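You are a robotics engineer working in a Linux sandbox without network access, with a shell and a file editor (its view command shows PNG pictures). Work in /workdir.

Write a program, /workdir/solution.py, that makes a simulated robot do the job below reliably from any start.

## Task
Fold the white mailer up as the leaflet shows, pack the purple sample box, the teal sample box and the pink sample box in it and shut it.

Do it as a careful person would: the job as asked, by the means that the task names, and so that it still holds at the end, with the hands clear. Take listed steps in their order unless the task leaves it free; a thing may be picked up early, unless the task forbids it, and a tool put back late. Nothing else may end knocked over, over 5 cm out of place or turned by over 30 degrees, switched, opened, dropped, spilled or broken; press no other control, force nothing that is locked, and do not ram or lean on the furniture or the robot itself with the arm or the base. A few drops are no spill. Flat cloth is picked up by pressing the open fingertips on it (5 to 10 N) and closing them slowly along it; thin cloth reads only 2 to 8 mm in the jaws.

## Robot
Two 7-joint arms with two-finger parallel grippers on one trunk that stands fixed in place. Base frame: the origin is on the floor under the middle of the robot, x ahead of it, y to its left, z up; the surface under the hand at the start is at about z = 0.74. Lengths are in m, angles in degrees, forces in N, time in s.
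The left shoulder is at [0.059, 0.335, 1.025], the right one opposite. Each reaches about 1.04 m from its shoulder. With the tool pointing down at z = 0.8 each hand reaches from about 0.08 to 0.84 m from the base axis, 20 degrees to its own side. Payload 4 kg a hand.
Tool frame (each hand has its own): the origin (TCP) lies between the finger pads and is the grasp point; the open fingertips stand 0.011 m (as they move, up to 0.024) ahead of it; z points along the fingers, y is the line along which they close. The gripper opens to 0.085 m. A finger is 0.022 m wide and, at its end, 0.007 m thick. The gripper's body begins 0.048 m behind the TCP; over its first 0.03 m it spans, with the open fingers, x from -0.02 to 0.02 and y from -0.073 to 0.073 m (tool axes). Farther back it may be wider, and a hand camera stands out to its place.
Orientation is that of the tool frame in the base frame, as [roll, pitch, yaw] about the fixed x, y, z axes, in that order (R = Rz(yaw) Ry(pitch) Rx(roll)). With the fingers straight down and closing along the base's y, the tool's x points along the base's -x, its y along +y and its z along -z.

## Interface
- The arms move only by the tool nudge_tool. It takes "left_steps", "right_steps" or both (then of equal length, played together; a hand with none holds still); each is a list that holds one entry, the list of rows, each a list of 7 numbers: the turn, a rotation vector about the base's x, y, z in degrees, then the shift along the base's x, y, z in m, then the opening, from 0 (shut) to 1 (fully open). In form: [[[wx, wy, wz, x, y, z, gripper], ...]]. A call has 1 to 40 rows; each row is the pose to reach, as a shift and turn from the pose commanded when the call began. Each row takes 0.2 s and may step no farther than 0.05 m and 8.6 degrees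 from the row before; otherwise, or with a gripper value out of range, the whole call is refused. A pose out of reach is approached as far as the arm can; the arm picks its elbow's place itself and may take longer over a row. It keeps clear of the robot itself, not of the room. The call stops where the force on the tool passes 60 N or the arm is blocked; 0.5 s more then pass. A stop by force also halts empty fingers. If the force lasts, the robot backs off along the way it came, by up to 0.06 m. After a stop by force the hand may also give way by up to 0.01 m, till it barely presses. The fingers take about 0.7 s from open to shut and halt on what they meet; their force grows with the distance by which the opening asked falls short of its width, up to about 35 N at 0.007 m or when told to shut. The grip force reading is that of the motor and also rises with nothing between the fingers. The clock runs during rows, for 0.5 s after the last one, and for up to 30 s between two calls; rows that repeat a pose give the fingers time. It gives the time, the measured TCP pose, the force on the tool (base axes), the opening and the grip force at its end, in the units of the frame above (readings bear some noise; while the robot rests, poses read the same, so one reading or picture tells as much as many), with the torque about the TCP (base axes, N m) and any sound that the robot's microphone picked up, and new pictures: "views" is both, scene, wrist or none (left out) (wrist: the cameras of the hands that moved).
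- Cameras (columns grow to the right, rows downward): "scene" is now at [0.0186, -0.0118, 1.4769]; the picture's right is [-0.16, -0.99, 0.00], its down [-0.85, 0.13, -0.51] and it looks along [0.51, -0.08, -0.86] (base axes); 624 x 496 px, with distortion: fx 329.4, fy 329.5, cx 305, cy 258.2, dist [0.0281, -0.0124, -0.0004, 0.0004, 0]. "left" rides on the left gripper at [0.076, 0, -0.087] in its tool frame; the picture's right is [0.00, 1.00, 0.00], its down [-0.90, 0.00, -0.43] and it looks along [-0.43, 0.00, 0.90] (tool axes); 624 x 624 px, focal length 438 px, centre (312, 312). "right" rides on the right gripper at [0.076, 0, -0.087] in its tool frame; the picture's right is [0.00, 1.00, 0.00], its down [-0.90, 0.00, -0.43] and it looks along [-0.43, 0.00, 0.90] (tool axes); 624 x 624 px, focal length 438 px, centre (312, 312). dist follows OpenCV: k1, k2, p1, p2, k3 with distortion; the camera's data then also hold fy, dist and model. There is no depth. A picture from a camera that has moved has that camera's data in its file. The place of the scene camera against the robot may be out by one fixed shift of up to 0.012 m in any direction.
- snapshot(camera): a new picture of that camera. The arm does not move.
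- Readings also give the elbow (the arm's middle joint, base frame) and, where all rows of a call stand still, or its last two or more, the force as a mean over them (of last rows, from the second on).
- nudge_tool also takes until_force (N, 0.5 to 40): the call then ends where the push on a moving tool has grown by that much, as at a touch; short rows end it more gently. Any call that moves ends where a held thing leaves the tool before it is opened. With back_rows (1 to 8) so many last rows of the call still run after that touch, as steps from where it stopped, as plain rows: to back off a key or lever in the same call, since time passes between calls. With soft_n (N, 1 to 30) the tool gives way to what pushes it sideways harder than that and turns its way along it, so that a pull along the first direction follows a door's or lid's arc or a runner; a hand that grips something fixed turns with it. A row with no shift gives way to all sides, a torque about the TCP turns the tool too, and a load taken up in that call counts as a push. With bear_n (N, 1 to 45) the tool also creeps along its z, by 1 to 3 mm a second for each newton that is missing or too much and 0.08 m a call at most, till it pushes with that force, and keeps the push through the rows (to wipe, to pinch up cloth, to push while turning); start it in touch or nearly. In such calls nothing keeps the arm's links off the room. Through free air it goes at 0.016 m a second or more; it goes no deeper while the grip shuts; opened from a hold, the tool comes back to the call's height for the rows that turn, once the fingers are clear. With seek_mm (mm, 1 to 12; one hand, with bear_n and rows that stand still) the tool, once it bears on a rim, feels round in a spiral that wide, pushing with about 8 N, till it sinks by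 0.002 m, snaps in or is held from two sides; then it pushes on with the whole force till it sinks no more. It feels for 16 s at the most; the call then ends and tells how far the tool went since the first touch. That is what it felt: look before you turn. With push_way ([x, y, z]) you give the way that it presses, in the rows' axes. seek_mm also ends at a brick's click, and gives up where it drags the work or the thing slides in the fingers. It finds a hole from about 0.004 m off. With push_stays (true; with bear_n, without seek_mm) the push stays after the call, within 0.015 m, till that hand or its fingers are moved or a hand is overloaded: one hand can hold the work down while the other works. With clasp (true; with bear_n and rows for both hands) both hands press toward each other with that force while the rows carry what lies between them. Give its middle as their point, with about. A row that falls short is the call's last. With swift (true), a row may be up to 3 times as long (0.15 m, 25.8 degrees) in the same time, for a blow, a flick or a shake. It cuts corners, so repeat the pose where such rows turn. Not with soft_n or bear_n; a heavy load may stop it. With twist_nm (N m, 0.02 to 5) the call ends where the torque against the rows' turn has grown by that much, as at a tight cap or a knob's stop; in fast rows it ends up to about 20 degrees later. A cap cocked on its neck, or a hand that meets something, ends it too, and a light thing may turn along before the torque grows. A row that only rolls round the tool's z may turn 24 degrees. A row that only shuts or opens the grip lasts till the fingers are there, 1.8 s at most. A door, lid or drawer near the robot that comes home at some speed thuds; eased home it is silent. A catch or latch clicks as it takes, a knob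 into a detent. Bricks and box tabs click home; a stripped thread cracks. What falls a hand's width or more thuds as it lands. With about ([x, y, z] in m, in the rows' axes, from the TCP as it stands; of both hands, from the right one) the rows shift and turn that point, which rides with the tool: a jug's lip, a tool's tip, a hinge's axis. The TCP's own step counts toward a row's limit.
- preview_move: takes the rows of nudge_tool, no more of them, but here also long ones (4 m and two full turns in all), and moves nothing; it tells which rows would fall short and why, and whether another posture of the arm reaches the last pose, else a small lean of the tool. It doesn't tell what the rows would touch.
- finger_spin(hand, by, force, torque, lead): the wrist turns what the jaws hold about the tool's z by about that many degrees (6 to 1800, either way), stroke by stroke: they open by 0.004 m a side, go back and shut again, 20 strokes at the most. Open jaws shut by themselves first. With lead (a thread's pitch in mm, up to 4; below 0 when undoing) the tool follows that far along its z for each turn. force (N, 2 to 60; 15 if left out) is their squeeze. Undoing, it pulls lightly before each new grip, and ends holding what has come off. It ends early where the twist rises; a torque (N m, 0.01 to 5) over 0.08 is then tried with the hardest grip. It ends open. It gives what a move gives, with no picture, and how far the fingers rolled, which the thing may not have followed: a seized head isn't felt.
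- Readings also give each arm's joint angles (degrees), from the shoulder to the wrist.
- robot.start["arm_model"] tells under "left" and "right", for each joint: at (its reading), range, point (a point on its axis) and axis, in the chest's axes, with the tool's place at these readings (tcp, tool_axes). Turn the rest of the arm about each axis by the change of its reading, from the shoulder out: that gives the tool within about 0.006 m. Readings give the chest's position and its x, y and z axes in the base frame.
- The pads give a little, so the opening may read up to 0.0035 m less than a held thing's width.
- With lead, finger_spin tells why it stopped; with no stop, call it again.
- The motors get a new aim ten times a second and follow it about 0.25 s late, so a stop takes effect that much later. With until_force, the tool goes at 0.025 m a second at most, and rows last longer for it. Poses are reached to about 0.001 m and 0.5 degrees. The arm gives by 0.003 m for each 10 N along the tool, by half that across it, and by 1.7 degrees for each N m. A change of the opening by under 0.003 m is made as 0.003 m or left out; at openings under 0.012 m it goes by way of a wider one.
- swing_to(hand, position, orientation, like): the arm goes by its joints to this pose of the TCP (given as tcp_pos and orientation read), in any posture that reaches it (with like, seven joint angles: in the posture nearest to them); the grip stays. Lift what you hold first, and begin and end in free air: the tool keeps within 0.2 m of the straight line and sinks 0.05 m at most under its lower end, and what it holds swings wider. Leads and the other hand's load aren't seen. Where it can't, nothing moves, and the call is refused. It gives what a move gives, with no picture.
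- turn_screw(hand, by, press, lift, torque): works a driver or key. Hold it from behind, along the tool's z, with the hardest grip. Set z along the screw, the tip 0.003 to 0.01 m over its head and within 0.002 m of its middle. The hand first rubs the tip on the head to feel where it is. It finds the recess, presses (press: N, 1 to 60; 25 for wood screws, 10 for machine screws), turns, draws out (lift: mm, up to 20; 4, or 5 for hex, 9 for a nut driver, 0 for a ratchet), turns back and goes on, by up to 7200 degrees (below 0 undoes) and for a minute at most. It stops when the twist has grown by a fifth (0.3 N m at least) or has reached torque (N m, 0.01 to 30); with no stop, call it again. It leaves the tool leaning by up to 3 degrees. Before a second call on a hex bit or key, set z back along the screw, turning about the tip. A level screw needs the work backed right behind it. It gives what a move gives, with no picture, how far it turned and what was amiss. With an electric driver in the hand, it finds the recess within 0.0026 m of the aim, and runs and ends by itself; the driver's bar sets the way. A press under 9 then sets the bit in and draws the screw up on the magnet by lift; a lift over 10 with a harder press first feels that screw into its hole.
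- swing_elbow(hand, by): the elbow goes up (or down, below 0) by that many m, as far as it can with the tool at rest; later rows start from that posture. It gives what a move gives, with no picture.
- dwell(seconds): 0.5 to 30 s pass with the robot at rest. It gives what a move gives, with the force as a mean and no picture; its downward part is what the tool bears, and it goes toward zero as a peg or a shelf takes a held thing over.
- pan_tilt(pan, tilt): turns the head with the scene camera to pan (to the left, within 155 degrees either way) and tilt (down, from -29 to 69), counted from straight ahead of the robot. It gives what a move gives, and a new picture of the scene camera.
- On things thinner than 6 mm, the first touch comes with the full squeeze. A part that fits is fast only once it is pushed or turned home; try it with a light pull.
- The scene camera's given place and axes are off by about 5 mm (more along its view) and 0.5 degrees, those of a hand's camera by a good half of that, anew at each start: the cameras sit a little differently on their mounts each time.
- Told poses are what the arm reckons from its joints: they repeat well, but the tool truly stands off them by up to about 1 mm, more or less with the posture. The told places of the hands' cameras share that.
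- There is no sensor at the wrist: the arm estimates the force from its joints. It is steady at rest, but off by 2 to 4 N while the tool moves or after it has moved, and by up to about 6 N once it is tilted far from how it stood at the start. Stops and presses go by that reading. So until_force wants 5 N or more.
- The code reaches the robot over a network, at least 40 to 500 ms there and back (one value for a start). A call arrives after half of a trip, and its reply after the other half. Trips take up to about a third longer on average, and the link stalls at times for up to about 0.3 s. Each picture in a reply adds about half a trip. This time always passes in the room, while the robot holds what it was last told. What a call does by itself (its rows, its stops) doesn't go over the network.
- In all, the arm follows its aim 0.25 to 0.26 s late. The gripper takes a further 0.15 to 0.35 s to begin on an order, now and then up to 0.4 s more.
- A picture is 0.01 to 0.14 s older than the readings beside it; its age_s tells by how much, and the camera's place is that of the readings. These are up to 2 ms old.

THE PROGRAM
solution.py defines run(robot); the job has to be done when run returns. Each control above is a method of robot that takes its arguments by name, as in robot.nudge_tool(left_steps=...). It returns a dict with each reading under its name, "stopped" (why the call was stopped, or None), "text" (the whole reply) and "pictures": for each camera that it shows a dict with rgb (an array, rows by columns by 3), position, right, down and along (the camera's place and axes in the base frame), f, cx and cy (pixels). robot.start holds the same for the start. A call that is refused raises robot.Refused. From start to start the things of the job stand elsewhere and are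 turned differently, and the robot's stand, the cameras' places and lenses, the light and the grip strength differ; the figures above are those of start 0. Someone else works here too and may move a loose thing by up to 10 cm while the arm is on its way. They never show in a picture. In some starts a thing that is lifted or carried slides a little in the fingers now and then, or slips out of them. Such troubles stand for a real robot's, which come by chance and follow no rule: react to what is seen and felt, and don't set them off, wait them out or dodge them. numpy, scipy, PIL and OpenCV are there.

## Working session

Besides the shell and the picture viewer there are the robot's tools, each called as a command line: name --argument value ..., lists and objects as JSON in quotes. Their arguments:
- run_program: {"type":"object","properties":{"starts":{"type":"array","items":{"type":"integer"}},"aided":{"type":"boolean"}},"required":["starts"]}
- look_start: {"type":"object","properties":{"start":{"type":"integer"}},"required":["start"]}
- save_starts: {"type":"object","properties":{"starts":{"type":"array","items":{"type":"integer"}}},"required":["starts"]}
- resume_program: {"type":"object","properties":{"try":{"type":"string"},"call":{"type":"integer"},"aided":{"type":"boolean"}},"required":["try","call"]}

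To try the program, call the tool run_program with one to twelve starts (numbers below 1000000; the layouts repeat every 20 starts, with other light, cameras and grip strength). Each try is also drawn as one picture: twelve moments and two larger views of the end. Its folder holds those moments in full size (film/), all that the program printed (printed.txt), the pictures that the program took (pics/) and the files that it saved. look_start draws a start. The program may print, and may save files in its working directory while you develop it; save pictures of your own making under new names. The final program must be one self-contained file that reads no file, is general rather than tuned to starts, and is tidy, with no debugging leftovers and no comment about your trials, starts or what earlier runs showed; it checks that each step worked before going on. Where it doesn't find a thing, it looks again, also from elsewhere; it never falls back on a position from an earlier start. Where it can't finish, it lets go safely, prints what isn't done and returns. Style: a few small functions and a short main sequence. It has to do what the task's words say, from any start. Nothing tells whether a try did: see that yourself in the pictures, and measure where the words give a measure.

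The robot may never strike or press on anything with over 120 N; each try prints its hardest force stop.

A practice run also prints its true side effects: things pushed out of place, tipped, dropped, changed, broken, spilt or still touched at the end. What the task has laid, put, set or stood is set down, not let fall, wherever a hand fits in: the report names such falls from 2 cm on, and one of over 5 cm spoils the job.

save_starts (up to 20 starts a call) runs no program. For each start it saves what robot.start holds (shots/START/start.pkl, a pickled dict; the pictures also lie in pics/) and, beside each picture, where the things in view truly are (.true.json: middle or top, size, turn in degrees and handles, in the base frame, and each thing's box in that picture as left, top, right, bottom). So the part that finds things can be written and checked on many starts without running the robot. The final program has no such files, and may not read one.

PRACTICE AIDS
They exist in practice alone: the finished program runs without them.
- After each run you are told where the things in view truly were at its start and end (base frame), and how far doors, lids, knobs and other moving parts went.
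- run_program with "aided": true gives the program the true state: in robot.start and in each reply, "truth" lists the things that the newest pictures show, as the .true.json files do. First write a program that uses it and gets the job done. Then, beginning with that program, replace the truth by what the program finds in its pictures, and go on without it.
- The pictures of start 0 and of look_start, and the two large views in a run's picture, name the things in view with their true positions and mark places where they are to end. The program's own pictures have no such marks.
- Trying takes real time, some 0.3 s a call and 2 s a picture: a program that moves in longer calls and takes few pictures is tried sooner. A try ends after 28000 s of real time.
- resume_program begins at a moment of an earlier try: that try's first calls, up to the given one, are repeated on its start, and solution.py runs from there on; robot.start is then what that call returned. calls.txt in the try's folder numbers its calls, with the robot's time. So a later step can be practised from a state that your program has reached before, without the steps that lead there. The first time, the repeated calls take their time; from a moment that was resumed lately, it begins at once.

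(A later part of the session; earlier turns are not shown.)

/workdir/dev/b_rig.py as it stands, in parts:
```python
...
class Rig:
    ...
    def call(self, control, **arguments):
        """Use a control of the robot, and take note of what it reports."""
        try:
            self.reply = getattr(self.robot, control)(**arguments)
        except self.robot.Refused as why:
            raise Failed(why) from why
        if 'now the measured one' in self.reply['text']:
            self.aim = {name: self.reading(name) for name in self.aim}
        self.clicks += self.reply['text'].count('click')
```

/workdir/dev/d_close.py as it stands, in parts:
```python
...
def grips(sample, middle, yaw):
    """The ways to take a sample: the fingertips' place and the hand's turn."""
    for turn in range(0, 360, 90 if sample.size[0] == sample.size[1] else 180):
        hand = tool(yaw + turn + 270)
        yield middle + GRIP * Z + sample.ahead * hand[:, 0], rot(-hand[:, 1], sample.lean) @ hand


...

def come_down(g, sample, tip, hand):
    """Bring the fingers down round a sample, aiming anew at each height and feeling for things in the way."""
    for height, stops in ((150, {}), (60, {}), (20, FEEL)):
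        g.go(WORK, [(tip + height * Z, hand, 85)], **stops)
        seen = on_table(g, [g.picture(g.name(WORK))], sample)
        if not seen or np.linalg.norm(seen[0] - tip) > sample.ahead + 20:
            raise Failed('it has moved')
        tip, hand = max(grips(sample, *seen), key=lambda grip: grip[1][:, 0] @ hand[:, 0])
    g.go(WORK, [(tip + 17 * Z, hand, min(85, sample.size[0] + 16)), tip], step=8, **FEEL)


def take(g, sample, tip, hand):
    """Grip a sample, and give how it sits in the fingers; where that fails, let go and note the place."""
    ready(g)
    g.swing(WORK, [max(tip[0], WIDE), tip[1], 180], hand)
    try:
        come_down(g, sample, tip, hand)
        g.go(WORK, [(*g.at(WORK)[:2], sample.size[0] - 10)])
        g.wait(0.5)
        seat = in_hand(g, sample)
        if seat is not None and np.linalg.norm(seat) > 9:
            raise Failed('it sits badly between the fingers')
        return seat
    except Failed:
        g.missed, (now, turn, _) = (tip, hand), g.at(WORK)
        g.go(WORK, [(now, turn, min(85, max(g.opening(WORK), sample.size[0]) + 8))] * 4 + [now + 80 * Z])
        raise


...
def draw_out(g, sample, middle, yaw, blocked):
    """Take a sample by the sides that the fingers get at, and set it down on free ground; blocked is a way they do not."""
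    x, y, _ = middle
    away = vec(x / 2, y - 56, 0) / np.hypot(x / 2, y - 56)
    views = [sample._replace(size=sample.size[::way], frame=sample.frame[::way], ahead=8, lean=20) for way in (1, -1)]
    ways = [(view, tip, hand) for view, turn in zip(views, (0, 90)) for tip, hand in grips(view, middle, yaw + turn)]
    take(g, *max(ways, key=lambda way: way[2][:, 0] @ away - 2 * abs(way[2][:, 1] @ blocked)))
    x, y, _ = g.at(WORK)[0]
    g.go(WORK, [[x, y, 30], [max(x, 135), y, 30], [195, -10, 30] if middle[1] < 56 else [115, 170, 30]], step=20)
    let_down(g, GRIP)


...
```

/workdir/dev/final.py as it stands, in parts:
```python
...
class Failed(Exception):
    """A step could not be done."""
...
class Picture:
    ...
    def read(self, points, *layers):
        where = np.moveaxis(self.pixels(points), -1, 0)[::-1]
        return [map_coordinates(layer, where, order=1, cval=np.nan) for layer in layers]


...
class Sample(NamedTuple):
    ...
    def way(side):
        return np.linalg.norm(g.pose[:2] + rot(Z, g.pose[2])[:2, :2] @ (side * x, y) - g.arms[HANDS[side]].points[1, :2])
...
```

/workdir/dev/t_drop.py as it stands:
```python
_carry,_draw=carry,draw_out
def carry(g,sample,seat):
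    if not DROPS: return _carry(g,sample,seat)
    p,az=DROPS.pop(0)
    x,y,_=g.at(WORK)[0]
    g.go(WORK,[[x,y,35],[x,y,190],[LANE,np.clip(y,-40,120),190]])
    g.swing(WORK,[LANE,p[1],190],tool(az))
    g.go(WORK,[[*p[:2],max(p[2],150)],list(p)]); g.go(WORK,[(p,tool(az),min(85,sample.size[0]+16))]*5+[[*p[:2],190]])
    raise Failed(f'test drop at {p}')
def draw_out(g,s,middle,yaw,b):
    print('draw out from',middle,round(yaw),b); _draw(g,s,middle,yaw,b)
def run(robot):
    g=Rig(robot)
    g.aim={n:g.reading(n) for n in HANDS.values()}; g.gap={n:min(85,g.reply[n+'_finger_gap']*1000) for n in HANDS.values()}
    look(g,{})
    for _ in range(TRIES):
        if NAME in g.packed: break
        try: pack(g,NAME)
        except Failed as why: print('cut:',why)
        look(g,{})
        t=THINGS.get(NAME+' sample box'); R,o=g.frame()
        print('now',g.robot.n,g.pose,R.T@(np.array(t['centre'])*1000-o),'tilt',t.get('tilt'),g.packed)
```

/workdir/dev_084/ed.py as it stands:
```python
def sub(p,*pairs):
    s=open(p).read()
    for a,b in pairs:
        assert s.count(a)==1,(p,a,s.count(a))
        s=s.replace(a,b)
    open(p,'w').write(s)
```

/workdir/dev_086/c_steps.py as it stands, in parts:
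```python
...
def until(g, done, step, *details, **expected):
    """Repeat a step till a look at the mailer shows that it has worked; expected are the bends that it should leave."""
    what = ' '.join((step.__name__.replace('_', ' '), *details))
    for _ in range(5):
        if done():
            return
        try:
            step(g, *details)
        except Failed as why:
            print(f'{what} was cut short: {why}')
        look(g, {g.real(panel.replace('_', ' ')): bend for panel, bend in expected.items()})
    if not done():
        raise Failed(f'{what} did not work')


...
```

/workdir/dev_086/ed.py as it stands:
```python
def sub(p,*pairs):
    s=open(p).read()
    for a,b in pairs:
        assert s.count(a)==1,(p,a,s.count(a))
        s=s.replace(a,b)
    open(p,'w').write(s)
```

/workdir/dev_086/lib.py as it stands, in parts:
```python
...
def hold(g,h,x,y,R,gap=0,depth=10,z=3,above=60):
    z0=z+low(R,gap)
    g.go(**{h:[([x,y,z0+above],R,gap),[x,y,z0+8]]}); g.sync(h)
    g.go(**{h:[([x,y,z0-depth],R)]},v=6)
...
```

```bash
cd /workdir && grep "seen" runs/090_start421/log.txt | tail -8 && python3 - <<'EOF'
exec(open('dev/ed.py').read())
sub('dev/d_close.py',
("def come_down(g, sample, tip, hand):","def come_down(g, sample, tip, hand, exact):"),
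('''        if not seen or np.linalg.norm(seen[0] - tip) > sample.ahead + 20:
            raise Failed('it has moved')
        tip, hand = max(grips(sample, *seen), key=lambda grip: grip[1][:, 0] @ hand[:, 0])
''','''        if seen and np.linalg.norm(seen[0] - tip) < sample.ahead + 20:
            tip, hand = max(grips(sample, *seen), key=lambda grip: grip[1][:, 0] @ hand[:, 0])
        elif seen or exact:
            raise Failed('it does not lie flat where it was seen')
'''),
('''def take(g, sample, tip, hand):
    """Grip a sample, and give how it sits in the fingers; where that fails, let go and note the place."""
''','''def take(g, sample, tip, hand, exact=True):
    """Grip a sample, and give how it sits in the fingers; where that fails, let go and note the place.

    An exact grip needs it to lie flat, and to sit as planned; any other grip just has to hold.
    """
'''),
("come_down(g, sample, tip, hand)\n","come_down(g, sample, tip, hand, exact)\n"),
("        if seat is not None and np.linalg.norm(seat) > 9:","        if exact and seat is not None and np.linalg.norm(seat) > 9:"),
("2 * abs(way[2][:, 1] @ blocked)))","2 * abs(way[2][:, 1] @ blocked)), exact=False)"))
EOF
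cat > /tmp/cfg.py <<'EOF'
NAME='purple'; TRIES=6
DROPS=[((206,258,60),20)]
EOF
dev/res 087_start421 roll_side-1; dev/mk dev/t_drop.py /tmp/cfg.py
```

```text
    seen 709 None
    seen 726 (array([216.4, 250.9,  -0. ]), 104)
    seen 726 (array([216.4, 250.9,  -0. ]), 104)
    seen 733 (array([217.3, 248. ,  -0. ]), 22)
    seen 735 None
    seen 752 (array([216.1, 251.3,  -0. ]), 104)
    seen 752 (array([216.1, 251.3,  -0. ]), 104)
    seen 759 None
roll_side-1 356
```

resume_program --try "087_start421" --call 356 --aided true

```text
start 421: the program ran to its end; ended at 1390 s after 204 calls; force stops 0; side effects: none; picture: runs/092_start421/film.png
truly, at the start (base frame, m): white mailer middle [0.356, -0.096, 0.741], turned -65.0 degrees; purple sample box middle [0.385, 0.192, 0.748], turned 107.0 degrees; white mailer inside top [0.359, -0.094, 0.743], turned -65.0 degrees; teal sample box middle [0.554, 0.202, 0.748], turned -73.0 degrees; pink sample box middle [0.583, -0.208, 0.748], turned 21.0 degrees; white mailer right inner wall middle [0.437, -0.267, 0.741], turned to 0.0 degrees (shut 90.0, open 0.0); white mailer right wall top middle [0.422, -0.236, 0.741], turned to 0.0 degrees (shut 90.0, open 0.0); white mailer right outer wall middle [0.407, -0.205, 0.741], turned to -0.0 degrees (shut 90.0, open 0.0); white mailer right back ear middle [0.481, -0.158, 0.741], turned to 0.0 degrees (shut 90.0, open 0.0); white mailer right front ear middle [0.325, -0.233, 0.741], turned to -0.0 degrees (shut 90.0, open 0.0); white mailer right lid wing middle [0.557, -0.112, 0.741], turned to 0.0 degrees (shut 90.0, open 0.0); white mailer left lid wing middle [0.471, 0.069, 0.741], turned to 0.0 degrees (shut 90.0, open 0.0);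 white mailer back wall middle [0.435, -0.058, 0.741], turned to -0.0 degrees (shut 90.0, open 0.0); teal box middle [0.49, -0.47, 0.758], turned -90.0 degrees; white mailer left back ear middle [0.387, 0.04, 0.741], turned to 0.0 degrees (shut 90.0, open 0.0); white mailer front wall middle [0.277, -0.134, 0.741], turned to 0.0 degrees (shut 90.0, open 0.0)
truly, at the end (base frame, m): white mailer middle [0.355, -0.097, 0.741], turned -69.0 degrees; purple sample box middle [0.358, 0.089, 0.748], turned 56.0 degrees; white mailer inside top [0.359, -0.095, 0.743], turned -69.0 degrees; teal sample box middle [0.556, 0.203, 0.748], turned -73.0 degrees; pink sample box middle [0.583, -0.208, 0.748], turned 21.0 degrees; white mailer tuck flap middle [0.408, -0.076, 0.942], turned to 0.9 degrees (shut 90.0, open 0.0); white mailer left lid wing middle [0.372, 0.017, 0.86], turned to 0.2 degrees (shut 90.0, open 0.0); white mailer right lid wing middle [0.445, -0.169, 0.86], turned to 0.1 degrees (shut 90.0, open 0.0); white mailer left wall top middle [0.324, -0.017, 0.804], turned to 93.0 degrees (shut 90.0, open 0.0); white mailer right wall top middle [0.386, -0.176, 0.804], turned to 93.7 degrees (shut 90.0, open 0.0); white mailer lid middle [0.408, -0.076, 0.859], turned to 0.4 degrees (shut 90.0, open 0.0); white mailer left front ear middle [0.294, -0.029, 0.772], turned to 89.5 degrees (shut 90.0, open 0.0); white mailer right front ear middle [0.356, -0.188, 0.772], turned to 89.5 degrees (shut 90.0, open 0.0); white mailer left outer wall middle [0.323, -0.014, 0.773], turned to 89.6 degrees (shut 90.0, open 0.0); white mailer right outer wall middle [0.387, -0.179, 0.773], turned to 89.6 degrees (shut 90.0, open 0.0); white mailer left inner wall middle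 [0.325, -0.021, 0.773], turned to 86.3 degrees (shut 90.0, open 0.0)
truly, parts that move: white mailer right inner wall turns from 90 (shut) to 0 (open) degrees: 0 at the start, 0 to 85.7 on the way, 85.7 at the end; white mailer right wall top turns from 90 (shut) to 0 (open) degrees: 0 at the start, 0 to 93.7 on the way, 93.7 at the end; white mailer right outer wall turns from 90 (shut) to 0 (open) degrees: -0 at the start, -0 to 89.6 on the way, 89.6 at the end; white mailer right back ear turns from 90 (shut) to 0 (open) degrees: 0 at the start, 0 to 89.5 on the way, 89.5 at the end; white mailer right front ear turns from 90 (shut) to 0 (open) degrees: -0 at the start, -0 to 89.5 on the way, 89.5 at the end; white mailer right lid wing turns from 90 (shut) to 0 (open) degrees: 0 at the start, 0 to 0.1 on the way, 0.1 at the end; white mailer left lid wing turns from 90 (shut) to 0 (open) degrees: 0 at the start, 0 to 0.2 on the way, 0.2 at the end; white mailer back wall turns from 90 (shut) to 0 (open) degrees: -0 at the start, -0 to 89.3 on the way, 89.3 at the end
cut: test drop at (206, 258, 60)
now 399 [355.7 -96.7 -68.7] [213.1 245.5  17. ] tilt 23 set()
cut: it does not lie flat where it was seen
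now 425 [355.4 -96.6 -68.8] [213.3 245.3  17. ] tilt 23 set()
draw out from [213.5 245.6  -0. ] 93 [ 0.1 -1.   0. ]
cut: it is not between the fingers
now 456 [355.6 -96.6 -68.8] [211.2 245.4   8. ] tilt 0 set()
draw out from [211.3 245.4  -0. ] 93 [1.  0.1 0. ]
cut: stopped in row 4 (left hand): the force on the tool changed by as much as was asked; the commanded pose now lies on the row's line, as far along as the tool got
now 485 [355.4 -96.7 -68.8] [211.9 246.1   8. ] tilt 0 set()
draw out from [210.9 246.7  -0. ] 94 [ 0. -1.  0.]
now 527 [355.4 -96.7 -68.7] [115.  161.3   8. ] tilt 0 set()
cut: it is not between the fingers
now 560 [355.4 -96.5 -68.9] [172.   69.3   8. ] tilt 0 set()
```

```bash
cd /workdir; grep -E " (take|come_down|draw_out|let_down):" runs/092_start421/moves.txt | cut -c1-140 | sed -n 6,32p; grep "^   !" runs/092_start421/log.txt
```

```text
413 [1126] come_down:3 L p[212.9 245.9 154.5] e[-0.2  0.1 -0.5] F[-1.   1.2 -1. ] g85 j3 -21 j7 -116
415 [1128] come_down:3 L p[210.6 245.7  64.9] e[ 0.4 -0.1 -0.2] F[-1.5 -0.2  0. ] g85 j3 -20 j7 -115
417 [1130] take:17 L p[210.  246.  145.3] e[-0.2  0.1  0.2] F[-1.8  0.5 -1.6] g85 j3 -21 j7 -115
439 [1175] come_down:3 L p[212.2 253.5 154.1] e[-0.8 -0.  -0.9] F[-0.7 -0.2 -0.2] g85 j3 -24 j7 -37
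441 [1177] come_down:3 L p[212.5 249.8  64.9] e[-0.7 -0.1 -0.1] F[-1.5 -0.4 -1. ] g85 j3 -22 j7 -37
443 [1180] come_down:3 L p[211.  251.5  25.1] e[-0.6 -0.1  0. ] F[-1.4  0.1  0.5] g85 j3 -24 j7 -26
445 [1182] come_down:9 L p[211.2 251.8   4.8] e[-0.4  0.2 -0.3] F[-2.4 -0.5  0.4] g85 j3 -24 j7 -26
446 [1183] take:9 L p[211.2 251.8   6.4] e[-0.4  0.2  1.3] F[-1.7 -1.   1.5] g76 j3 -24 j7 -26
448 [1186] take:17 L p[211.4 251.5  85.3] e[-0.2 -0.2  0.2] F[-2.9 -0.3 -0.5] g84 j3 -25 j7 -26
470 [1236] come_down:3 L p[218.3 246.  154.9] e[-1.   0.2 -0.1] F[-0.8 -0.2 -0.6] g85 j3 -23 j7 -107
472 [1238] come_down:3 L p[219.4 247.1  64.7] e[-0.5  0.5 -0.3] F[-1.2 -0.9  0.9] g85 j3 -22 j7 -102
474 [1241] come_down:3 L p[219.2 246.7  24.9] e[-0.5 -0.1 -0.1] F[-1.7 -2.  -0.4] g85 j3 -22 j7 -101
476 [1243] come_down:9 L p[218.6 252.5  19.1] e[-1.2  5.8 14.1] F[-0.9 -1.3  0.3] g61 j3 -22 j7 -100
477 [1245] take:17 L p[219.2 252.4  97.9] e[-0.6  5.7 13. ] F[ 0.2  0.4 -1.7] g69 j3 -21 j7 -102
499 [1289] come_down:3 L p[209.9 254.9 155.7] e[-0.5  0.2  0.7] F[-1.   1.2  0.3] g85 j3 -24 j7 -37
501 [1291] come_down:3 L p[211.  254.3  64.9] e[ 0.1  0.  -0. ] F[-2.3 -1.3  1.1] g85 j3 -22 j7 -36
503 [1293] come_down:3 L p[211.1 254.2  25.1] e[ 0.1 -0.1  0.2] F[-1.3 -0.7 -0.3] g85 j3 -21 j7 -36
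505 [1295] come_down:9 L p[211.  253.6   4.9] e[ 0.  -0.2 -0. ] F[-2.3 -0.6  0.7] g85 j3 -22 j7 -37
506 [1297] take:9 L p[211.2 254.5   6.8] e[0.2 0.7 1.8] F[-1.5  1.9  0.4] g69 j3 -22 j7 -36
509 [1301] draw_out:8 L p[114.4 170.6  30.2] e[-0.6  0.6  0.2] F[-1.2  1.1 -1.3] g68 j3 -23 j7 -47
510 [1302] let_down:5 L p[114.4 170.3  27. ] e[-0.6  0.3  0.6] F[-0.6 -0.   0.2] g68 j3 -23 j7 -47
511 [1303] let_down:5 L p[114.9 170.9  23.5] e[-0.1  0.9  0.6] F[-2.  -0.4  0.1] g68 j3 -22 j7 -47
512 [1304] let_down:5 L p[114.9 169.6  19.5] e[-0.1 -0.4  0.2] F[-2.3 -1.   0.6] g68 j3 -23 j7 -48
513 [1305] let_down:5 L p[115.1 169.9  15.7] e[ 0.1 -0.1 -0. ] F[-2.  -0.9  0.7] g68 j3 -23 j7 -48
514 [1306] let_down:5 L p[114.8 170.3  12.8] e[-0.2  0.3  0.6] F[-1.5 -0.7 -0.6] g68 j3 -23 j7 -47
515 [1307] let_down:5 L p[114.8 170.2   8.8] e[-0.2  0.2  0.2] F[-1.7 -1.  -0.2] g68 j3 -23 j7 -47
516 [1308] let_down:5 L p[114.6 170.4   6.9] e[-0.4  0.4  1.9] F[-0.4 -1.7  3.2] g68 j3 -23 j7 -47
   ! 476 nudge_tool stopped in row 4 (left hand): the force on the tool changed by as much as was asked; the commanded pose now lies on the row's line, as far along as the tool got
   ! 552 swing_to heard: thud | stopped (left hand): LEFT; RESET
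```

```bash
cd /workdir; tail -8 runs/092_start421/moves.txt | cut -c1-140; grep "in hand" runs/092_start421/log.txt; python3 - <<'EOF'
exec(open('dev/ed.py').read())
sub('dev/b_rig.py',
("        if 'now the measured one' in self.reply['text']:","        if re.search('commanded pose (is )?now', self.reply['text']):"))
sub('dev/c_steps.py',
('''    what = ' '.join((step.__name__.replace('_', ' '), *details))
    for _ in range(5):''','''    what = ' '.join((step.__name__.replace('_', ' '), *details))
    for _ in range(8):'''))
EOF
grep -ho "[a-z ]*commanded pose[a-z ']*" runs/0[6-9]*/log.txt | sort | uniq -c; grep -n "measured one" dev/x_dev.py | cut -c1-200
echo 'STATE=""' > dev/state.py; dev/mk final; diff solution_086.py solution.py; awk 'length>130' solution.py | wc -l; python3 -m pyflakes solution.py 2>&1 | head; md5sum solution.py
```

```text
518 [1310] let_down:8 L p[113.7 177.3  24.7] e[-0.8  0.5  0.9] F[-1.5 -0.2 -1.4] g75 j3 -23 j7 -47
519 [1312] let_down:9 L p[112.6 197.7  80.7] e[-0.2  0.4  0.5] F[-1.7 -0.1 -1.2] g75 j3 -23 j7 -46
541 [1360] come_down:3 L p[115.8 160.9 155.8] e[ 0.9 -0.7  0.8] F[-0.8 -0.1 -2.3] g85 j3 -20 j7 -133
543 [1362] come_down:3 L p[115.7 162.1  65.3] e[ 0.5 -0.2  0.3] F[-0.9 -0.  -0.9] g85 j3 -17 j7 -132
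545 [1365] come_down:3 L p[116.5 161.5  25.7] e[ 1.  -0.9  0.7] F[-2.1  0.8 -0.2] g85 j3 -16 j7 -131
547 [1367] come_down:9 L p[116.3 161.6   6.3] e[ 1.  -0.7  1.3] F[-0.2 -0.9 -1.4] g61 j3 -16 j7 -130
548 [1368] take:9 L p[116.7 161.9   5.5] e[ 1.3 -0.5  0.5] F[-1.8 -1.4 -1.5] g44 j3 -16 j7 -130
551 [1372] carry:7 L p[180.8 120.  191.3] e[ 0.8 -0.   1.3] F[-1.2 -0.8 -2.1] g44 j3 -23 j7 -127
    in hand 387 [-0.   2.4 -0.6]
    in hand 508 [-0.   7.9 -4.6]
    in hand 550 [-0.   2.8 -0.7]
      6  the commanded pose is now the measured one
      2  the commanded pose now lies on the row's line
44:            if extra and k not in('snapshot','preview_move'): print(f'   ! {s.n} {k}',' | '.join(extra).replace('the commanded pose is now the measured one','RESET').replace('the held thing left th
199c199
<         self.clicks, self.seated, self.shut = 0, False, False
---
>         self.clicks, self.seated, self.missed, self.shut = 0, False, None, False
265c265
<     def play(self, role, rows):
---
>     def play(self, role, rows, **stops):
272c272
<         self.call('nudge_tool', **{name + '_steps': [steps]})
---
>         self.call('nudge_tool', **{name + '_steps': [steps]}, **stops)
284c284
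<     def go(self, role, points, step=40):
---
>     def go(self, role, points, step=40, **stops):
288c288
<             done = self.play(role, rows)
---
>             done = self.play(role, rows, **stops)
319c319
<         if 'now the measured one' in self.reply['text']:
---
>         if re.search('commanded pose (is )?now', self.reply['text']):
726c726
<     for _ in range(5):
---
>     for _ in range(8):
1009a1010
> FEEL = {'until_force': 15}
1011c1012,1022
< LANE = 250  # x from which on a hand can swing past the open lid
---
> LANE = 180  # x at which a sample passes the open lid, over the patch of table that the flat blank has left free
> WIDE = 250  # x from which on a hand can swing about at any height
> 
> 
> def wall_gap(point):
>     return np.linalg.norm(np.maximum(abs(point[:2]) - (88, 56), 0))
> 
> 
> def lid_gap(point):
>     """How far a point is from the open lid and its wings, seen from above."""
>     return np.hypot(max(0, abs(point[0]) - 131), point[1] - 56)
1019c1030
<         if any(np.mean(picture.read(ring, picture.green)[0] > 0.1) > 0.2 for picture in pictures):
---
>         if wall_gap(place) and any(np.mean(picture.read(ring, picture.green)[0] > 0.1) > 0.2 for picture in pictures):
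1046,1048c1057,1058
<     body = tip + [(100, 0, -113), (100, 0, -150), (-57, 0, -113), (0, 73, -70), (0, -73, -70), (80, 0, -190)] @ hand.T
<     clear = np.linalg.norm(np.maximum(abs(body) - (135, 62, 235), 0), axis=1).min()
<     return tilt + max(0, wound - 150) + max(0, 45 - clear) + 4 * eased[0, 0]
---
>     camera = tip + hand @ (76, 0, -113)
>     return tilt + max(0, wound - 150) + 2 * max(0, 70 - min(lid_gap(camera), wall_gap(camera))) + 4 * eased[0, 0]
1051,1057c1061,1064
< def take(g, sample):
<     """Come down on a sample, aiming anew at each height, and grip it."""
<     tip, hand = min(grips(sample, *seek(g, sample)), key=lambda grip: awkwardness(g, *grip))
<     ready(g)
<     g.swing(WORK, [max(tip[0], LANE), tip[1], 180], hand)
<     for height in (150, 60, 20):
<         g.go(WORK, [(tip + height * Z, hand, 85)])
---
> def come_down(g, sample, tip, hand, exact):
>     """Bring the fingers down round a sample, aiming anew at each height and feeling for things in the way."""
>     for height, stops in ((150, {}), (60, {}), (20, FEEL)):
>         g.go(WORK, [(tip + height * Z, hand, 85)], **stops)
1059,1062c1066,1091
<         if not seen or np.linalg.norm(seen[0] - tip) > sample.ahead + 20:
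<             raise Failed('it has moved')
<         tip, hand = max(grips(sample, *seen), key=lambda grip: grip[1][:, 0] @ hand[:, 0])
<     g.go(WORK, [(tip + 17 * Z, hand, sample.size[0] + 16), tip, (tip, hand, sample.size[0] - 10)], step=8)
---
>         if seen and np.linalg.norm(seen[0] - tip) < sample.ahead + 20:
>             tip, hand = max(grips(sample, *seen), key=lambda grip: grip[1][:, 0] @ hand[:, 0])
>         elif seen or exact:
>             raise Failed('it does not lie flat where it was seen')
>     g.go(WORK, [(tip + 17 * Z, hand, min(85, sample.size[0] + 16)), tip], step=8, **FEEL)
> 
> 
> def take(g, sample, tip, hand, exact=True):
>     """Grip a sample, and give how it sits in the fingers; where that fails, let go and note the place.
> 
>     An exact grip needs it to lie flat, and to sit as planned; any other grip just has to hold.
>     """
>     ready(g)
>     g.swing(WORK, [max(tip[0], WIDE), tip[1], 180], hand)
>     try:
>         come_down(g, sample, tip, hand, exact)
>         g.go(WORK, [(*g.at(WORK)[:2], sample.size[0] - 10)])
>         g.wait(0.5)
>         seat = in_hand(g, sample)
>         if exact and seat is not None and np.linalg.norm(seat) > 9:
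>             raise Failed('it sits badly between the fingers')
>         return seat
>     except Failed:
>         g.missed, (now, turn, _) = (tip, hand), g.at(WORK)
>         g.go(WORK, [(now, turn, min(85, max(g.opening(WORK), sample.size[0]) + 8))] * 4 + [now + 80 * Z])
>         raise
1099c1128
<     g.go(WORK, [[x, y, 35], [x, y, 150], [max(x, LANE), y, 150]])
---
>     g.go(WORK, [[x, y, 35], [x, y, 190], [LANE, np.clip(y, -40, 120), 190]])
1101c1130
<     g.swing(WORK, [LANE, -40, 150], tool(210))
---
>     g.swing(WORK, [LANE, -40, 190], tool(210))
1111a1141,1152
> def draw_out(g, sample, middle, yaw, blocked):
>     """Take a sample by the sides that the fingers get at, and set it down on free ground; blocked is a way they do not."""
>     x, y, _ = middle
>     away = vec(x / 2, y - 56, 0) / np.hypot(x / 2, y - 56)
>     views = [sample._replace(size=sample.size[::way], frame=sample.frame[::way], ahead=8, lean=20) for way in (1, -1)]
>     ways = [(view, tip, hand) for view, turn in zip(views, (0, 90)) for tip, hand in grips(view, middle, yaw + turn)]
>     take(g, *max(ways, key=lambda way: way[2][:, 0] @ away - 2 * abs(way[2][:, 1] @ blocked)), exact=False)
>     x, y, _ = g.at(WORK)[0]
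>     g.go(WORK, [[x, y, 30], [max(x, 135), y, 30], [195, -10, 30] if middle[1] < 56 else [115, 170, 30]], step=20)
>     let_down(g, GRIP)
> 
> 
1113,1117c1154,1160
<     sample = SAMPLES[name]
<     take(g, sample)
<     seat = in_hand(g, sample)
<     if seat is not None and np.linalg.norm(seat) > 9:
<         raise Failed('it sits badly between the fingers')
---
>     """Put a sample in the tray; if it is hemmed in or a grip on it has just failed, only move it clear."""
>     sample, missed, g.missed = SAMPLES[name], g.missed, None
>     middle, yaw = seek(g, sample)
>     blocked = missed[1][:, 1] if missed and np.linalg.norm(middle - missed[0]) < 25 else np.zeros(3)
>     if wall_gap(middle) < 80 or lid_gap(middle) < 60 or blocked.any():
>         return draw_out(g, sample, middle, yaw, blocked)
>     seat = take(g, sample, *min(grips(sample, middle, yaw), key=lambda grip: awkwardness(g, *grip)))
0
python3.13: No module named pyflakes
bb474a442ee1ed510592c4ede52e866d  solution.py
```

run_program --starts '[601,625,649,673,682,710,736,740,767,783,812,839]'

```text
start 601: the program ran to its end; ended at 1740 s after 664 calls; force stops 0; side effects: none; picture: runs/093_start601/film.png
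truly, at the start (base frame, m): white mailer middle [0.356, -0.096, 0.741], turned -65.0 degrees; purple sample box middle [0.385, 0.192, 0.748], turned 107.0 degrees; white mailer inside top [0.359, -0.094, 0.743], turned -65.0 degrees; teal sample box middle [0.554, 0.202, 0.748], turned -73.0 degrees; pink sample box middle [0.583, -0.208, 0.748], turned 21.0 degrees; white mailer left lid wing middle [0.471, 0.069, 0.741], turned to 0.0 degrees (shut 90.0, open 0.0); white mailer tuck flap middle [0.588, 0.014, 0.741], turned to -0.0 degrees (shut 90.0, open 0.0); white mailer left back ear middle [0.387, 0.04, 0.741], turned to 0.0 degrees (shut 90.0, open 0.0); white mailer lid middle [0.513, -0.021, 0.741], turned to -0.0 degrees (shut 90.0, open 0.0); white mailer right outer wall middle [0.407, -0.205, 0.741], turned to -0.0 degrees (shut 90.0, open 0.0); white mailer right back ear middle [0.481, -0.158, 0.741], turned to 0.0 degrees (shut 90.0, open 0.0); white mailer right wall top middle [0.422, -0.236, 0.741], turned to 0.0 degrees (shut 90.0, open 0.0); white mailer right inner wall middle [0.437, -0.267, 0.741], turned to 0.0 degrees (shut 90.0, open 0.0); white mailer back wall middle [0.435, -0.058, 0.741], turned to -0.0 degrees (shut 90.0, open 0.0); white mailer right front ear middle [0.325, -0.233, 0.741], turned to -0.0 degrees (shut 90.0, open 0.0); white mailer right lid wing middle [0.557, -0.112, 0.741], turned to 0.0 degrees (shut 90.0, open 0.0)
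truly, at the end (base frame, m): white mailer right wall top middle [0.397, -0.184, 0.804], turned to 93.2 degrees (shut 90.0, open 0.0); white mailer left wall top middle [0.332, -0.026, 0.804], turned to 92.5 degrees (shut 90.0, open 0.0); white mailer right lid wing middle [0.394, -0.172, 0.779], turned to 99.7 degrees (shut 90.0, open 0.0); white mailer left lid wing middle [0.337, -0.036, 0.779], turned to 95.6 degrees (shut 90.0, open 0.0); white mailer right outer wall middle [0.398, -0.187, 0.773], turned to 89.6 degrees (shut 90.0, open 0.0); white mailer left outer wall middle [0.33, -0.023, 0.773], turned to 89.6 degrees (shut 90.0, open 0.0); white mailer right inner wall middle [0.396, -0.18, 0.773], turned to 86.2 degrees (shut 90.0, open 0.0); white mailer left inner wall middle [0.333, -0.03, 0.773], turned to 86.9 degrees (shut 90.0, open 0.0); white mailer lid middle [0.365, -0.105, 0.802], turned to 91.5 degrees (shut 90.0, open 0.0); white mailer front wall middle [0.312, -0.127, 0.773], turned to 89.5 degrees (shut 90.0, open 0.0); white mailer tuck flap middle [0.315, -0.126, 0.772], turned to 88.1 degrees (shut 90.0, open 0.0); white mailer back wall middle [0.416, -0.084, 0.773], turned to 90.9 degrees (shut 90.0, open 0.0); teal box middle [0.49, -0.47, 0.758], turned -90.0 degrees
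truly, parts that move: white mailer left lid wing turns from 90 (shut) to 0 (open) degrees: 0 at the start, 0 to 166 on the way, 95.6 at the end; white mailer tuck flap turns from 90 (shut) to 0 (open) degrees: -0 at the start, -1.4 to 105.5 on the way, 88.1 at the end; white mailer left back ear turns from 90 (shut) to 0 (open) degrees: 0 at the start, -1.4 to 142.2 on the way, 89.5 at the end; white mailer lid turns from 90 (shut) to 0 (open) degrees: -0 at the start, -6.3 to 91.5 on the way, 91.5 at the end; white mailer right outer wall turns from 90 (shut) to 0 (open) degrees: -0 at the start, -0.1 to 90.4 on the way, 89.6 at the end; white mailer right back ear turns from 90 (shut) to 0 (open) degrees: 0 at the start, -1.8 to 146.2 on the way, 89.5 at the end; white mailer right wall top turns from 90 (shut) to 0 (open) degrees: 0 at the start, -0.6 to 98.9 on the way, 93.2 at the end; white mailer right inner wall turns from 90 (shut) to 0 (open) degrees: 0 at the start, 0 to 110.1 on the way, 86.2 at the end
pack pink was cut short: it does not lie flat where it was seen
The mailer is folded, packed and shut.

start 625: the program ran to its end; ended at 1649 s after 601 calls; force stops 0; side effects: none; picture: runs/093_start625/film.png
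truly, at the start (base frame, m): white mailer middle [0.415, -0.045, 0.741], turned -98.0 degrees; purple sample box middle [0.525, 0.209, 0.748], turned -73.0 degrees; white mailer inside top [0.419, -0.045, 0.743], turned -98.0 degrees; teal sample box middle [0.714, 0.06, 0.748], turned -88.0 degrees; pink sample box middle [0.493, -0.244, 0.748], turned -85.0 degrees; teal box middle [0.54, -0.42, 0.758], turned -90.0 degrees; white mailer right back ear middle [0.487, -0.165, 0.741], turned to 0.0 degrees (shut 90.0, open 0.0); white mailer right lid wing middle [0.575, -0.167, 0.741], turned to 0.0 degrees (shut 90.0, open 0.0); white mailer right inner wall middle [0.39, -0.232, 0.741], turned to 0.0 degrees (shut 90.0, open 0.0); white mailer left inner wall middle [0.441, 0.143, 0.741], turned to 0.0 degrees (shut 90.0, open 0.0); white mailer left wall top middle [0.436, 0.109, 0.741], turned to 0.0 degrees (shut 90.0, open 0.0); white mailer right wall top middle [0.395, -0.198, 0.741], turned to -0.0 degrees (shut 90.0, open 0.0); white mailer left outer wall middle [0.432, 0.074, 0.741], turned to -0.0 degrees (shut 90.0, open 0.0); white mailer right outer wall middle [0.399, -0.164, 0.741], turned to -0.0 degrees (shut 90.0, open 0.0); white mailer left back ear middle [0.516, 0.053, 0.741], turned to 0.0 degrees (shut 90.0, open 0.0); white mailer left front ear middle [0.344, 0.076, 0.741], turned to -0.0 degrees (shut 90.0, open 0.0)
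truly, at the end (base frame, m): white mailer left wall top middle [0.428, 0.041, 0.804], turned to 92.5 degrees (shut 90.0, open 0.0); white mailer right wall top middle [0.406, -0.128, 0.804], turned to 92.5 degrees (shut 90.0, open 0.0); white mailer left lid wing middle [0.428, 0.029, 0.779], turned to 99.3 degrees (shut 90.0, open 0.0); white mailer right lid wing middle [0.409, -0.117, 0.779], turned to 97.6 degrees (shut 90.0, open 0.0); white mailer left outer wall middle [0.429, 0.044, 0.773], turned to 89.6 degrees (shut 90.0, open 0.0); white mailer right outer wall middle [0.406, -0.131, 0.773], turned to 89.6 degrees (shut 90.0, open 0.0); white mailer left inner wall middle [0.428, 0.037, 0.773], turned to 86.8 degrees (shut 90.0, open 0.0); white mailer right inner wall middle [0.407, -0.124, 0.773], turned to 86.8 degrees (shut 90.0, open 0.0); white mailer lid middle [0.418, -0.043, 0.802], turned to 91.5 degrees (shut 90.0, open 0.0); white mailer front wall middle [0.361, -0.036, 0.773], turned to 89.5 degrees (shut 90.0, open 0.0); white mailer tuck flap middle [0.364, -0.036, 0.772], turned to 88.1 degrees (shut 90.0, open 0.0); white mailer back wall middle [0.473, -0.051, 0.773], turned to 90.7 degrees (shut 90.0, open 0.0); teal box middle [0.54, -0.42, 0.758], turned -90.0 degrees
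truly, parts that move: white mailer right back ear turns from 90 (shut) to 0 (open) degrees: 0 at the start, -1.3 to 139.1 on the way, 89.5 at the end; white mailer right lid wing turns from 90 (shut) to 0 (open) degrees: 0 at the start, -1.4 to 168.4 on the way, 97.6 at the end; white mailer right inner wall turns from 90 (shut) to 0 (open) degrees: 0 at the start, 0 to 109.8 on the way, 86.8 at the end; white mailer left inner wall turns from 90 (shut) to 0 (open) degrees: 0 at the start, 0 to 109.3 on the way, 86.8 at the end; white mailer left wall top turns from 90 (shut) to 0 (open) degrees: 0 at the start, -0.5 to 98.9 on the way, 92.5 at the end; white mailer right wall top turns from 90 (shut) to 0 (open) degrees: -0 at the start, -0.5 to 98.4 on the way, 92.5 at the end; white mailer left outer wall turns from 90 (shut) to 0 (open) degrees: -0 at the start, -0.1 to 90.5 on the way, 89.6 at the end; white mailer right outer wall turns from 90 (shut) to 0 (open) degrees: -0 at the start, -0.1 to 90.5 on the way, 89.6 at the end
The mailer is folded, packed and shut.

start 649: the program ran to its end; ended at 1525 s after 616 calls; force stops 0; side effects: none; picture: runs/093_start649/film.png
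truly, at the start (base frame, m): white mailer middle [0.32, 0.041, 0.741], turned -96.0 degrees; purple sample box middle [0.499, 0.271, 0.748], turned 26.0 degrees; white mailer inside top [0.324, 0.041, 0.743], turned -96.0 degrees; teal sample box middle [0.601, 0.319, 0.748], turned 167.0 degrees; pink sample box middle [0.432, -0.197, 0.748], turned -87.0 degrees; white mailer right lid wing middle [0.483, -0.077, 0.741], turned to 0.0 degrees (shut 90.0, open 0.0); white mailer right back ear middle [0.394, -0.077, 0.741], turned to 0.0 degrees (shut 90.0, open 0.0); white mailer tuck flap middle [0.576, 0.013, 0.741], turned to -0.0 degrees (shut 90.0, open 0.0); white mailer lid middle [0.494, 0.022, 0.741], turned to -0.0 degrees (shut 90.0, open 0.0); teal box middle [0.49, -0.37, 0.758], turned -90.0 degrees; white mailer back wall middle [0.408, 0.032, 0.741], turned to -0.0 degrees (shut 90.0, open 0.0); white mailer right inner wall middle [0.3, -0.147, 0.741], turned to 0.0 degrees (shut 90.0, open 0.0); white mailer right wall top middle [0.303, -0.113, 0.741], turned to 0.0 degrees (shut 90.0, open 0.0); white mailer right outer wall middle [0.307, -0.078, 0.741], turned to -0.0 degrees (shut 90.0, open 0.0); pinch roller middle [0.58, 0.58, 0.751], turned -90.0 degrees; white mailer left inner wall middle [0.341, 0.229, 0.741], turned to 0.0 degrees (shut 90.0, open 0.0)
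truly, at the end (base frame, m): white mailer middle [0.343, 0.053, 0.741], turned -95.0 degrees; white mailer left wall top middle [0.351, 0.138, 0.804], turned to 93.1 degrees (shut 90.0, open 0.0); white mailer right wall top middle [0.336, -0.032, 0.804], turned to 92.4 degrees (shut 90.0, open 0.0); white mailer left lid wing middle [0.351, 0.126, 0.78], turned to 98.3 degrees (shut 90.0, open 0.0); white mailer right lid wing middle [0.338, -0.021, 0.779], turned to 96.5 degrees (shut 90.0, open 0.0); white mailer left outer wall middle [0.351, 0.141, 0.773], turned to 89.6 degrees (shut 90.0, open 0.0); white mailer right outer wall middle [0.336, -0.035, 0.773], turned to 89.6 degrees (shut 90.0, open 0.0); white mailer left inner wall middle [0.35, 0.134, 0.773], turned to 86.2 degrees (shut 90.0, open 0.0); white mailer right inner wall middle [0.336, -0.028, 0.773], turned to 86.9 degrees (shut 90.0, open 0.0); white mailer lid middle [0.344, 0.053, 0.803], turned to 91.5 degrees (shut 90.0, open 0.0); white mailer front wall middle [0.287, 0.058, 0.773], turned to 89.5 degrees (shut 90.0, open 0.0); white mailer tuck flap middle [0.29, 0.058, 0.773], turned to 88.0 degrees (shut 90.0, open 0.0); white mailer back wall middle [0.399, 0.048, 0.773], turned to 90.5 degrees (shut 90.0, open 0.0)
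truly, parts that move: white mailer right lid wing turns from 90 (shut) to 0 (open) degrees: 0 at the start, -1.4 to 167.5 on the way, 96.5 at the end; white mailer right back ear turns from 90 (shut) to 0 (open) degrees: 0 at the start, -1.3 to 143.6 on the way, 89.5 at the end; white mailer tuck flap turns from 90 (shut) to 0 (open) degrees: -0 at the start, -1.9 to 106.5 on the way, 88 at the end; white mailer lid turns from 90 (shut) to 0 (open) degrees: -0 at the start, -6.3 to 91.5 on the way, 91.5 at the end; white mailer back wall turns from 90 (shut) to 0 (open) degrees: -0 at the start, -0 to 92.4 on the way, 90.5 at the end; white mailer right inner wall turns from 90 (shut) to 0 (open) degrees: 0 at the start, 0 to 110.2 on the way, 86.9 at the end; white mailer right wall top turns from 90 (shut) to 0 (open) degrees: 0 at the start, -0.5 to 98.5 on the way, 92.4 at the end; white mailer right outer wall turns from 90 (shut) to 0 (open) degrees: -0 at the start, -0.1 to 90.5 on the way, 89.6 at the end
The mailer is folded, packed and shut.

start 673: the program ran to its end; ended at 1531 s after 602 calls; force stops 0; side effects: none; picture: runs/093_start673/film.png
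truly, at the start (base frame, m): white mailer middle [0.433, 0.08, 0.741], turned -118.0 degrees; purple sample box middle [0.552, 0.341, 0.748], turned 146.0 degrees; white mailer inside top [0.436, 0.078, 0.743], turned -118.0 degrees; teal sample box middle [0.671, 0.212, 0.748], turned -44.0 degrees; pink sample box middle [0.66, -0.189, 0.748], turned 27.0 degrees; white mailer right back ear middle [0.457, -0.058, 0.741], turned to 0.0 degrees (shut 90.0, open 0.0); white mailer right lid wing middle [0.539, -0.091, 0.741], turned to 0.0 degrees (shut 90.0, open 0.0); white mailer right outer wall middle [0.376, -0.025, 0.741], turned to -0.0 degrees (shut 90.0, open 0.0); white mailer right wall top middle [0.359, -0.056, 0.741], turned to 0.0 degrees (shut 90.0, open 0.0); white mailer right inner wall middle [0.343, -0.086, 0.741], turned to 0.0 degrees (shut 90.0, open 0.0); white mailer back wall middle [0.51, 0.039, 0.741], turned to -0.0 degrees (shut 90.0, open 0.0); white mailer lid middle [0.586, -0.002, 0.741], turned to -0.0 degrees (shut 90.0, open 0.0); white mailer left inner wall middle [0.522, 0.247, 0.741], turned to 0.0 degrees (shut 90.0, open 0.0); white mailer right front ear middle [0.304, 0.024, 0.741], turned to -0.0 degrees (shut 90.0, open 0.0); white mailer left wall top middle [0.506, 0.217, 0.741], turned to 0.0 degrees (shut 90.0, open 0.0); white mailer tuck flap middle [0.659, -0.041, 0.741], turned to -0.0 degrees (shut 90.0, open 0.0)
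truly, at the end (base frame, m): white mailer left wall top middle [0.468, 0.158, 0.804], turned to 93.6 degrees (shut 90.0, open 0.0); white mailer right wall top middle [0.395, 0.004, 0.804], turned to 92.1 degrees (shut 90.0, open 0.0); white mailer left lid wing middle [0.464, 0.146, 0.78], turned to 100.1 degrees (shut 90.0, open 0.0); white mailer right lid wing middle [0.401, 0.013, 0.779], turned to 96.3 degrees (shut 90.0, open 0.0); white mailer left outer wall middle [0.47, 0.161, 0.773], turned to 89.6 degrees (shut 90.0, open 0.0); white mailer right outer wall middle [0.393, 0.001, 0.773], turned to 89.6 degrees (shut 90.0, open 0.0); white mailer left inner wall middle [0.467, 0.154, 0.773], turned to 85.8 degrees (shut 90.0, open 0.0); white mailer right inner wall middle [0.397, 0.007, 0.773], turned to 87.3 degrees (shut 90.0, open 0.0); white mailer lid middle [0.433, 0.08, 0.803], turned to 91.5 degrees (shut 90.0, open 0.0); white mailer front wall middle [0.38, 0.105, 0.773], turned to 89.6 degrees (shut 90.0, open 0.0); white mailer tuck flap middle [0.383, 0.104, 0.773], turned to 88.1 degrees (shut 90.0, open 0.0); white mailer back wall middle [0.482, 0.057, 0.773], turned to 90.5 degrees (shut 90.0, open 0.0)
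truly, parts that move: white mailer right back ear turns from 90 (shut) to 0 (open) degrees: 0 at the start, -1.3 to 138.8 on the way, 89.5 at the end; white mailer right lid wing turns from 90 (shut) to 0 (open) degrees: 0 at the start, -1.4 to 166.8 on the way, 96.3 at the end; white mailer right outer wall turns from 90 (shut) to 0 (open) degrees: -0 at the start, -0.1 to 90.7 on the way, 89.6 at the end; white mailer right wall top turns from 90 (shut) to 0 (open) degrees: 0 at the start, -0.5 to 95.2 on the way, 92.1 at the end; white mailer right inner wall turns from 90 (shut) to 0 (open) degrees: 0 at the start, 0 to 110.4 on the way, 87.3 at the end; white mailer back wall turns from 90 (shut) to 0 (open) degrees: -0 at the start, -0 to 92.5 on the way, 90.5 at the end; white mailer lid turns from 90 (shut) to 0 (open) degrees: -0 at the start, -6.1 to 91.5 on the way, 91.5 at the end; white mailer left inner wall turns from 90 (shut) to 0 (open) degrees: 0 at the start, 0 to 107.6 on the way, 85.8 at the end
The mailer is folded, packed and shut.

start 682: the program ran to its end; ended at 1707 s after 615 calls; force stops 0; side effects: none; picture: runs/093_start682/film.png
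truly, at the start (base frame, m): white mailer middle [0.563, 0.008, 0.741], turned -74.0 degrees; purple sample box middle [0.797, 0.233, 0.748], turned 76.0 degrees; white mailer inside top [0.566, 0.009, 0.743], turned -74.0 degrees; teal sample box middle [0.698, 0.267, 0.748], turned -164.0 degrees; pink sample box middle [0.658, -0.263, 0.748], turned 46.0 degrees; white mailer right front ear middle [0.51, -0.121, 0.741], turned to -0.0 degrees (shut 90.0, open 0.0); white mailer right inner wall middle [0.615, -0.173, 0.741], turned to 0.0 degrees (shut 90.0, open 0.0); white mailer right wall top middle [0.606, -0.14, 0.741], turned to 0.0 degrees (shut 90.0, open 0.0); white mailer right outer wall middle [0.596, -0.107, 0.741], turned to -0.0 degrees (shut 90.0, open 0.0); white mailer front wall middle [0.478, -0.016, 0.741], turned to 0.0 degrees (shut 90.0, open 0.0); white mailer left inner wall middle [0.51, 0.19, 0.741], turned to 0.0 degrees (shut 90.0, open 0.0); white mailer left front ear middle [0.449, 0.09, 0.741], turned to -0.0 degrees (shut 90.0, open 0.0); white mailer left wall top middle [0.52, 0.157, 0.741], turned to 0.0 degrees (shut 90.0, open 0.0); white mailer right back ear middle [0.676, -0.073, 0.741], turned to 0.0 degrees (shut 90.0, open 0.0); white mailer left outer wall middle [0.529, 0.124, 0.741], turned to -0.0 degrees (shut 90.0, open 0.0); teal box middle [0.64, -0.47, 0.758], turned -90.0 degrees
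truly, at the end (base frame, m): white mailer right wall top middle [0.578, -0.075, 0.804], turned to 92.8 degrees (shut 90.0, open 0.0); white mailer left wall top middle [0.548, 0.092, 0.804], turned to 92.1 degrees (shut 90.0, open 0.0); white mailer right lid wing middle [0.577, -0.065, 0.779], turned to 95.6 degrees (shut 90.0, open 0.0); white mailer left lid wing middle [0.551, 0.082, 0.78], turned to 97.7 degrees (shut 90.0, open 0.0); white mailer right outer wall middle [0.578, -0.079, 0.773], turned to 89.6 degrees (shut 90.0, open 0.0); white mailer left outer wall middle [0.547, 0.096, 0.773], turned to 89.6 degrees (shut 90.0, open 0.0); white mailer right inner wall middle [0.577, -0.072, 0.773], turned to 86.6 degrees (shut 90.0, open 0.0); white mailer left inner wall middle [0.548, 0.089, 0.773], turned to 87.3 degrees (shut 90.0, open 0.0); white mailer lid middle [0.564, 0.009, 0.803], turned to 91.5 degrees (shut 90.0, open 0.0); white mailer front wall middle [0.507, -0.002, 0.773], turned to 89.6 degrees (shut 90.0, open 0.0); white mailer tuck flap middle [0.51, -0.001, 0.773], turned to 88.0 degrees (shut 90.0, open 0.0); white mailer back wall middle [0.618, 0.018, 0.773], turned to 90.4 degrees (shut 90.0, open 0.0)
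truly, parts that move: white mailer right front ear turns from 90 (shut) to 0 (open) degrees: -0 at the start, -25.6 to 153.1 on the way, 89.5 at the end; white mailer right inner wall turns from 90 (shut) to 0 (open) degrees: 0 at the start, 0 to 99.3 on the way, 86.6 at the end; white mailer right wall top turns from 90 (shut) to 0 (open) degrees: 0 at the start, -0.8 to 98.3 on the way, 92.8 at the end; white mailer right outer wall turns from 90 (shut) to 0 (open) degrees: -0 at the start, -0.1 to 90.5 on the way, 89.6 at the end; white mailer front wall turns from 90 (shut) to 0 (open) degrees: 0 at the start, 0 to 147.4 on the way, 89.6 at the end; white mailer left inner wall turns from 90 (shut) to 0 (open) degrees: 0 at the start, 0 to 110.3 on the way, 87.3 at the end; white mailer left front ear turns from 90 (shut) to 0 (open) degrees: -0 at the start, -25.6 to 157.3 on the way, 89.5 at the end; white mailer left wall top turns from 90 (shut) to 0 (open) degrees: 0 at the start, -0.5 to 98.8 on the way, 92.1 at the end
The mailer is folded, packed and shut.

start 710: the program ran to its end; ended at 1583 s after 597 calls; force stops 0; side effects: none; picture: runs/093_start710/film.png
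truly, at the start (base frame, m): white mailer middle [0.385, -0.058, 0.741], turned -66.0 degrees; purple sample box middle [0.431, 0.246, 0.748], turned -29.0 degrees; white mailer inside top [0.389, -0.057, 0.743], turned -66.0 degrees; teal sample box middle [0.659, 0.158, 0.748], turned -62.0 degrees; pink sample box middle [0.591, -0.256, 0.748], turned 72.0 degrees; white mailer right inner wall middle [0.461, -0.231, 0.741], turned to 0.0 degrees (shut 90.0, open 0.0); white mailer right wall top middle [0.448, -0.2, 0.741], turned to 0.0 degrees (shut 90.0, open 0.0); white mailer right outer wall middle [0.434, -0.168, 0.741], turned to -0.0 degrees (shut 90.0, open 0.0); white mailer right back ear middle [0.509, -0.124, 0.741], turned to 0.0 degrees (shut 90.0, open 0.0); white mailer right front ear middle [0.35, -0.194, 0.741], turned to -0.0 degrees (shut 90.0, open 0.0); white mailer right lid wing middle [0.586, -0.08, 0.741], turned to 0.0 degrees (shut 90.0, open 0.0); white mailer left back ear middle [0.42, 0.077, 0.741], turned to 0.0 degrees (shut 90.0, open 0.0); white mailer left lid wing middle [0.505, 0.104, 0.741], turned to 0.0 degrees (shut 90.0, open 0.0); white mailer left inner wall middle [0.309, 0.115, 0.741], turned to 0.0 degrees (shut 90.0, open 0.0); white mailer left wall top middle [0.323, 0.084, 0.741], turned to 0.0 degrees (shut 90.0, open 0.0); white mailer back wall middle [0.466, -0.023, 0.741], turned to -0.0 degrees (shut 90.0, open 0.0)
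truly, at the end (base frame, m): white mailer left wall top middle [0.362, 0.016, 0.804], turned to 92.7 degrees (shut 90.0, open 0.0); white mailer right wall top middle [0.419, -0.145, 0.804], turned to 93.4 degrees (shut 90.0, open 0.0); white mailer left lid wing middle [0.368, 0.006, 0.78], turned to 96.7 degrees (shut 90.0, open 0.0); white mailer right lid wing middle [0.417, -0.133, 0.78], turned to 98.9 degrees (shut 90.0, open 0.0); white mailer left outer wall middle [0.361, 0.019, 0.773], turned to 89.6 degrees (shut 90.0, open 0.0); white mailer right outer wall middle [0.42, -0.148, 0.773], turned to 89.6 degrees (shut 90.0, open 0.0); white mailer left inner wall middle [0.364, 0.012, 0.773], turned to 86.6 degrees (shut 90.0, open 0.0); white mailer right inner wall middle [0.418, -0.141, 0.773], turned to 86.0 degrees (shut 90.0, open 0.0); white mailer lid middle [0.392, -0.064, 0.803], turned to 91.5 degrees (shut 90.0, open 0.0); white mailer tuck flap middle [0.34, -0.082, 0.773], turned to 88.0 degrees (shut 90.0, open 0.0); white mailer front wall middle [0.337, -0.083, 0.773], turned to 89.6 degrees (shut 90.0, open 0.0); white mailer back wall middle [0.444, -0.046, 0.773], turned to 90.3 degrees (shut 90.0, open 0.0); teal box middle [0.54, -0.47, 0.758], turned -90.0 degrees
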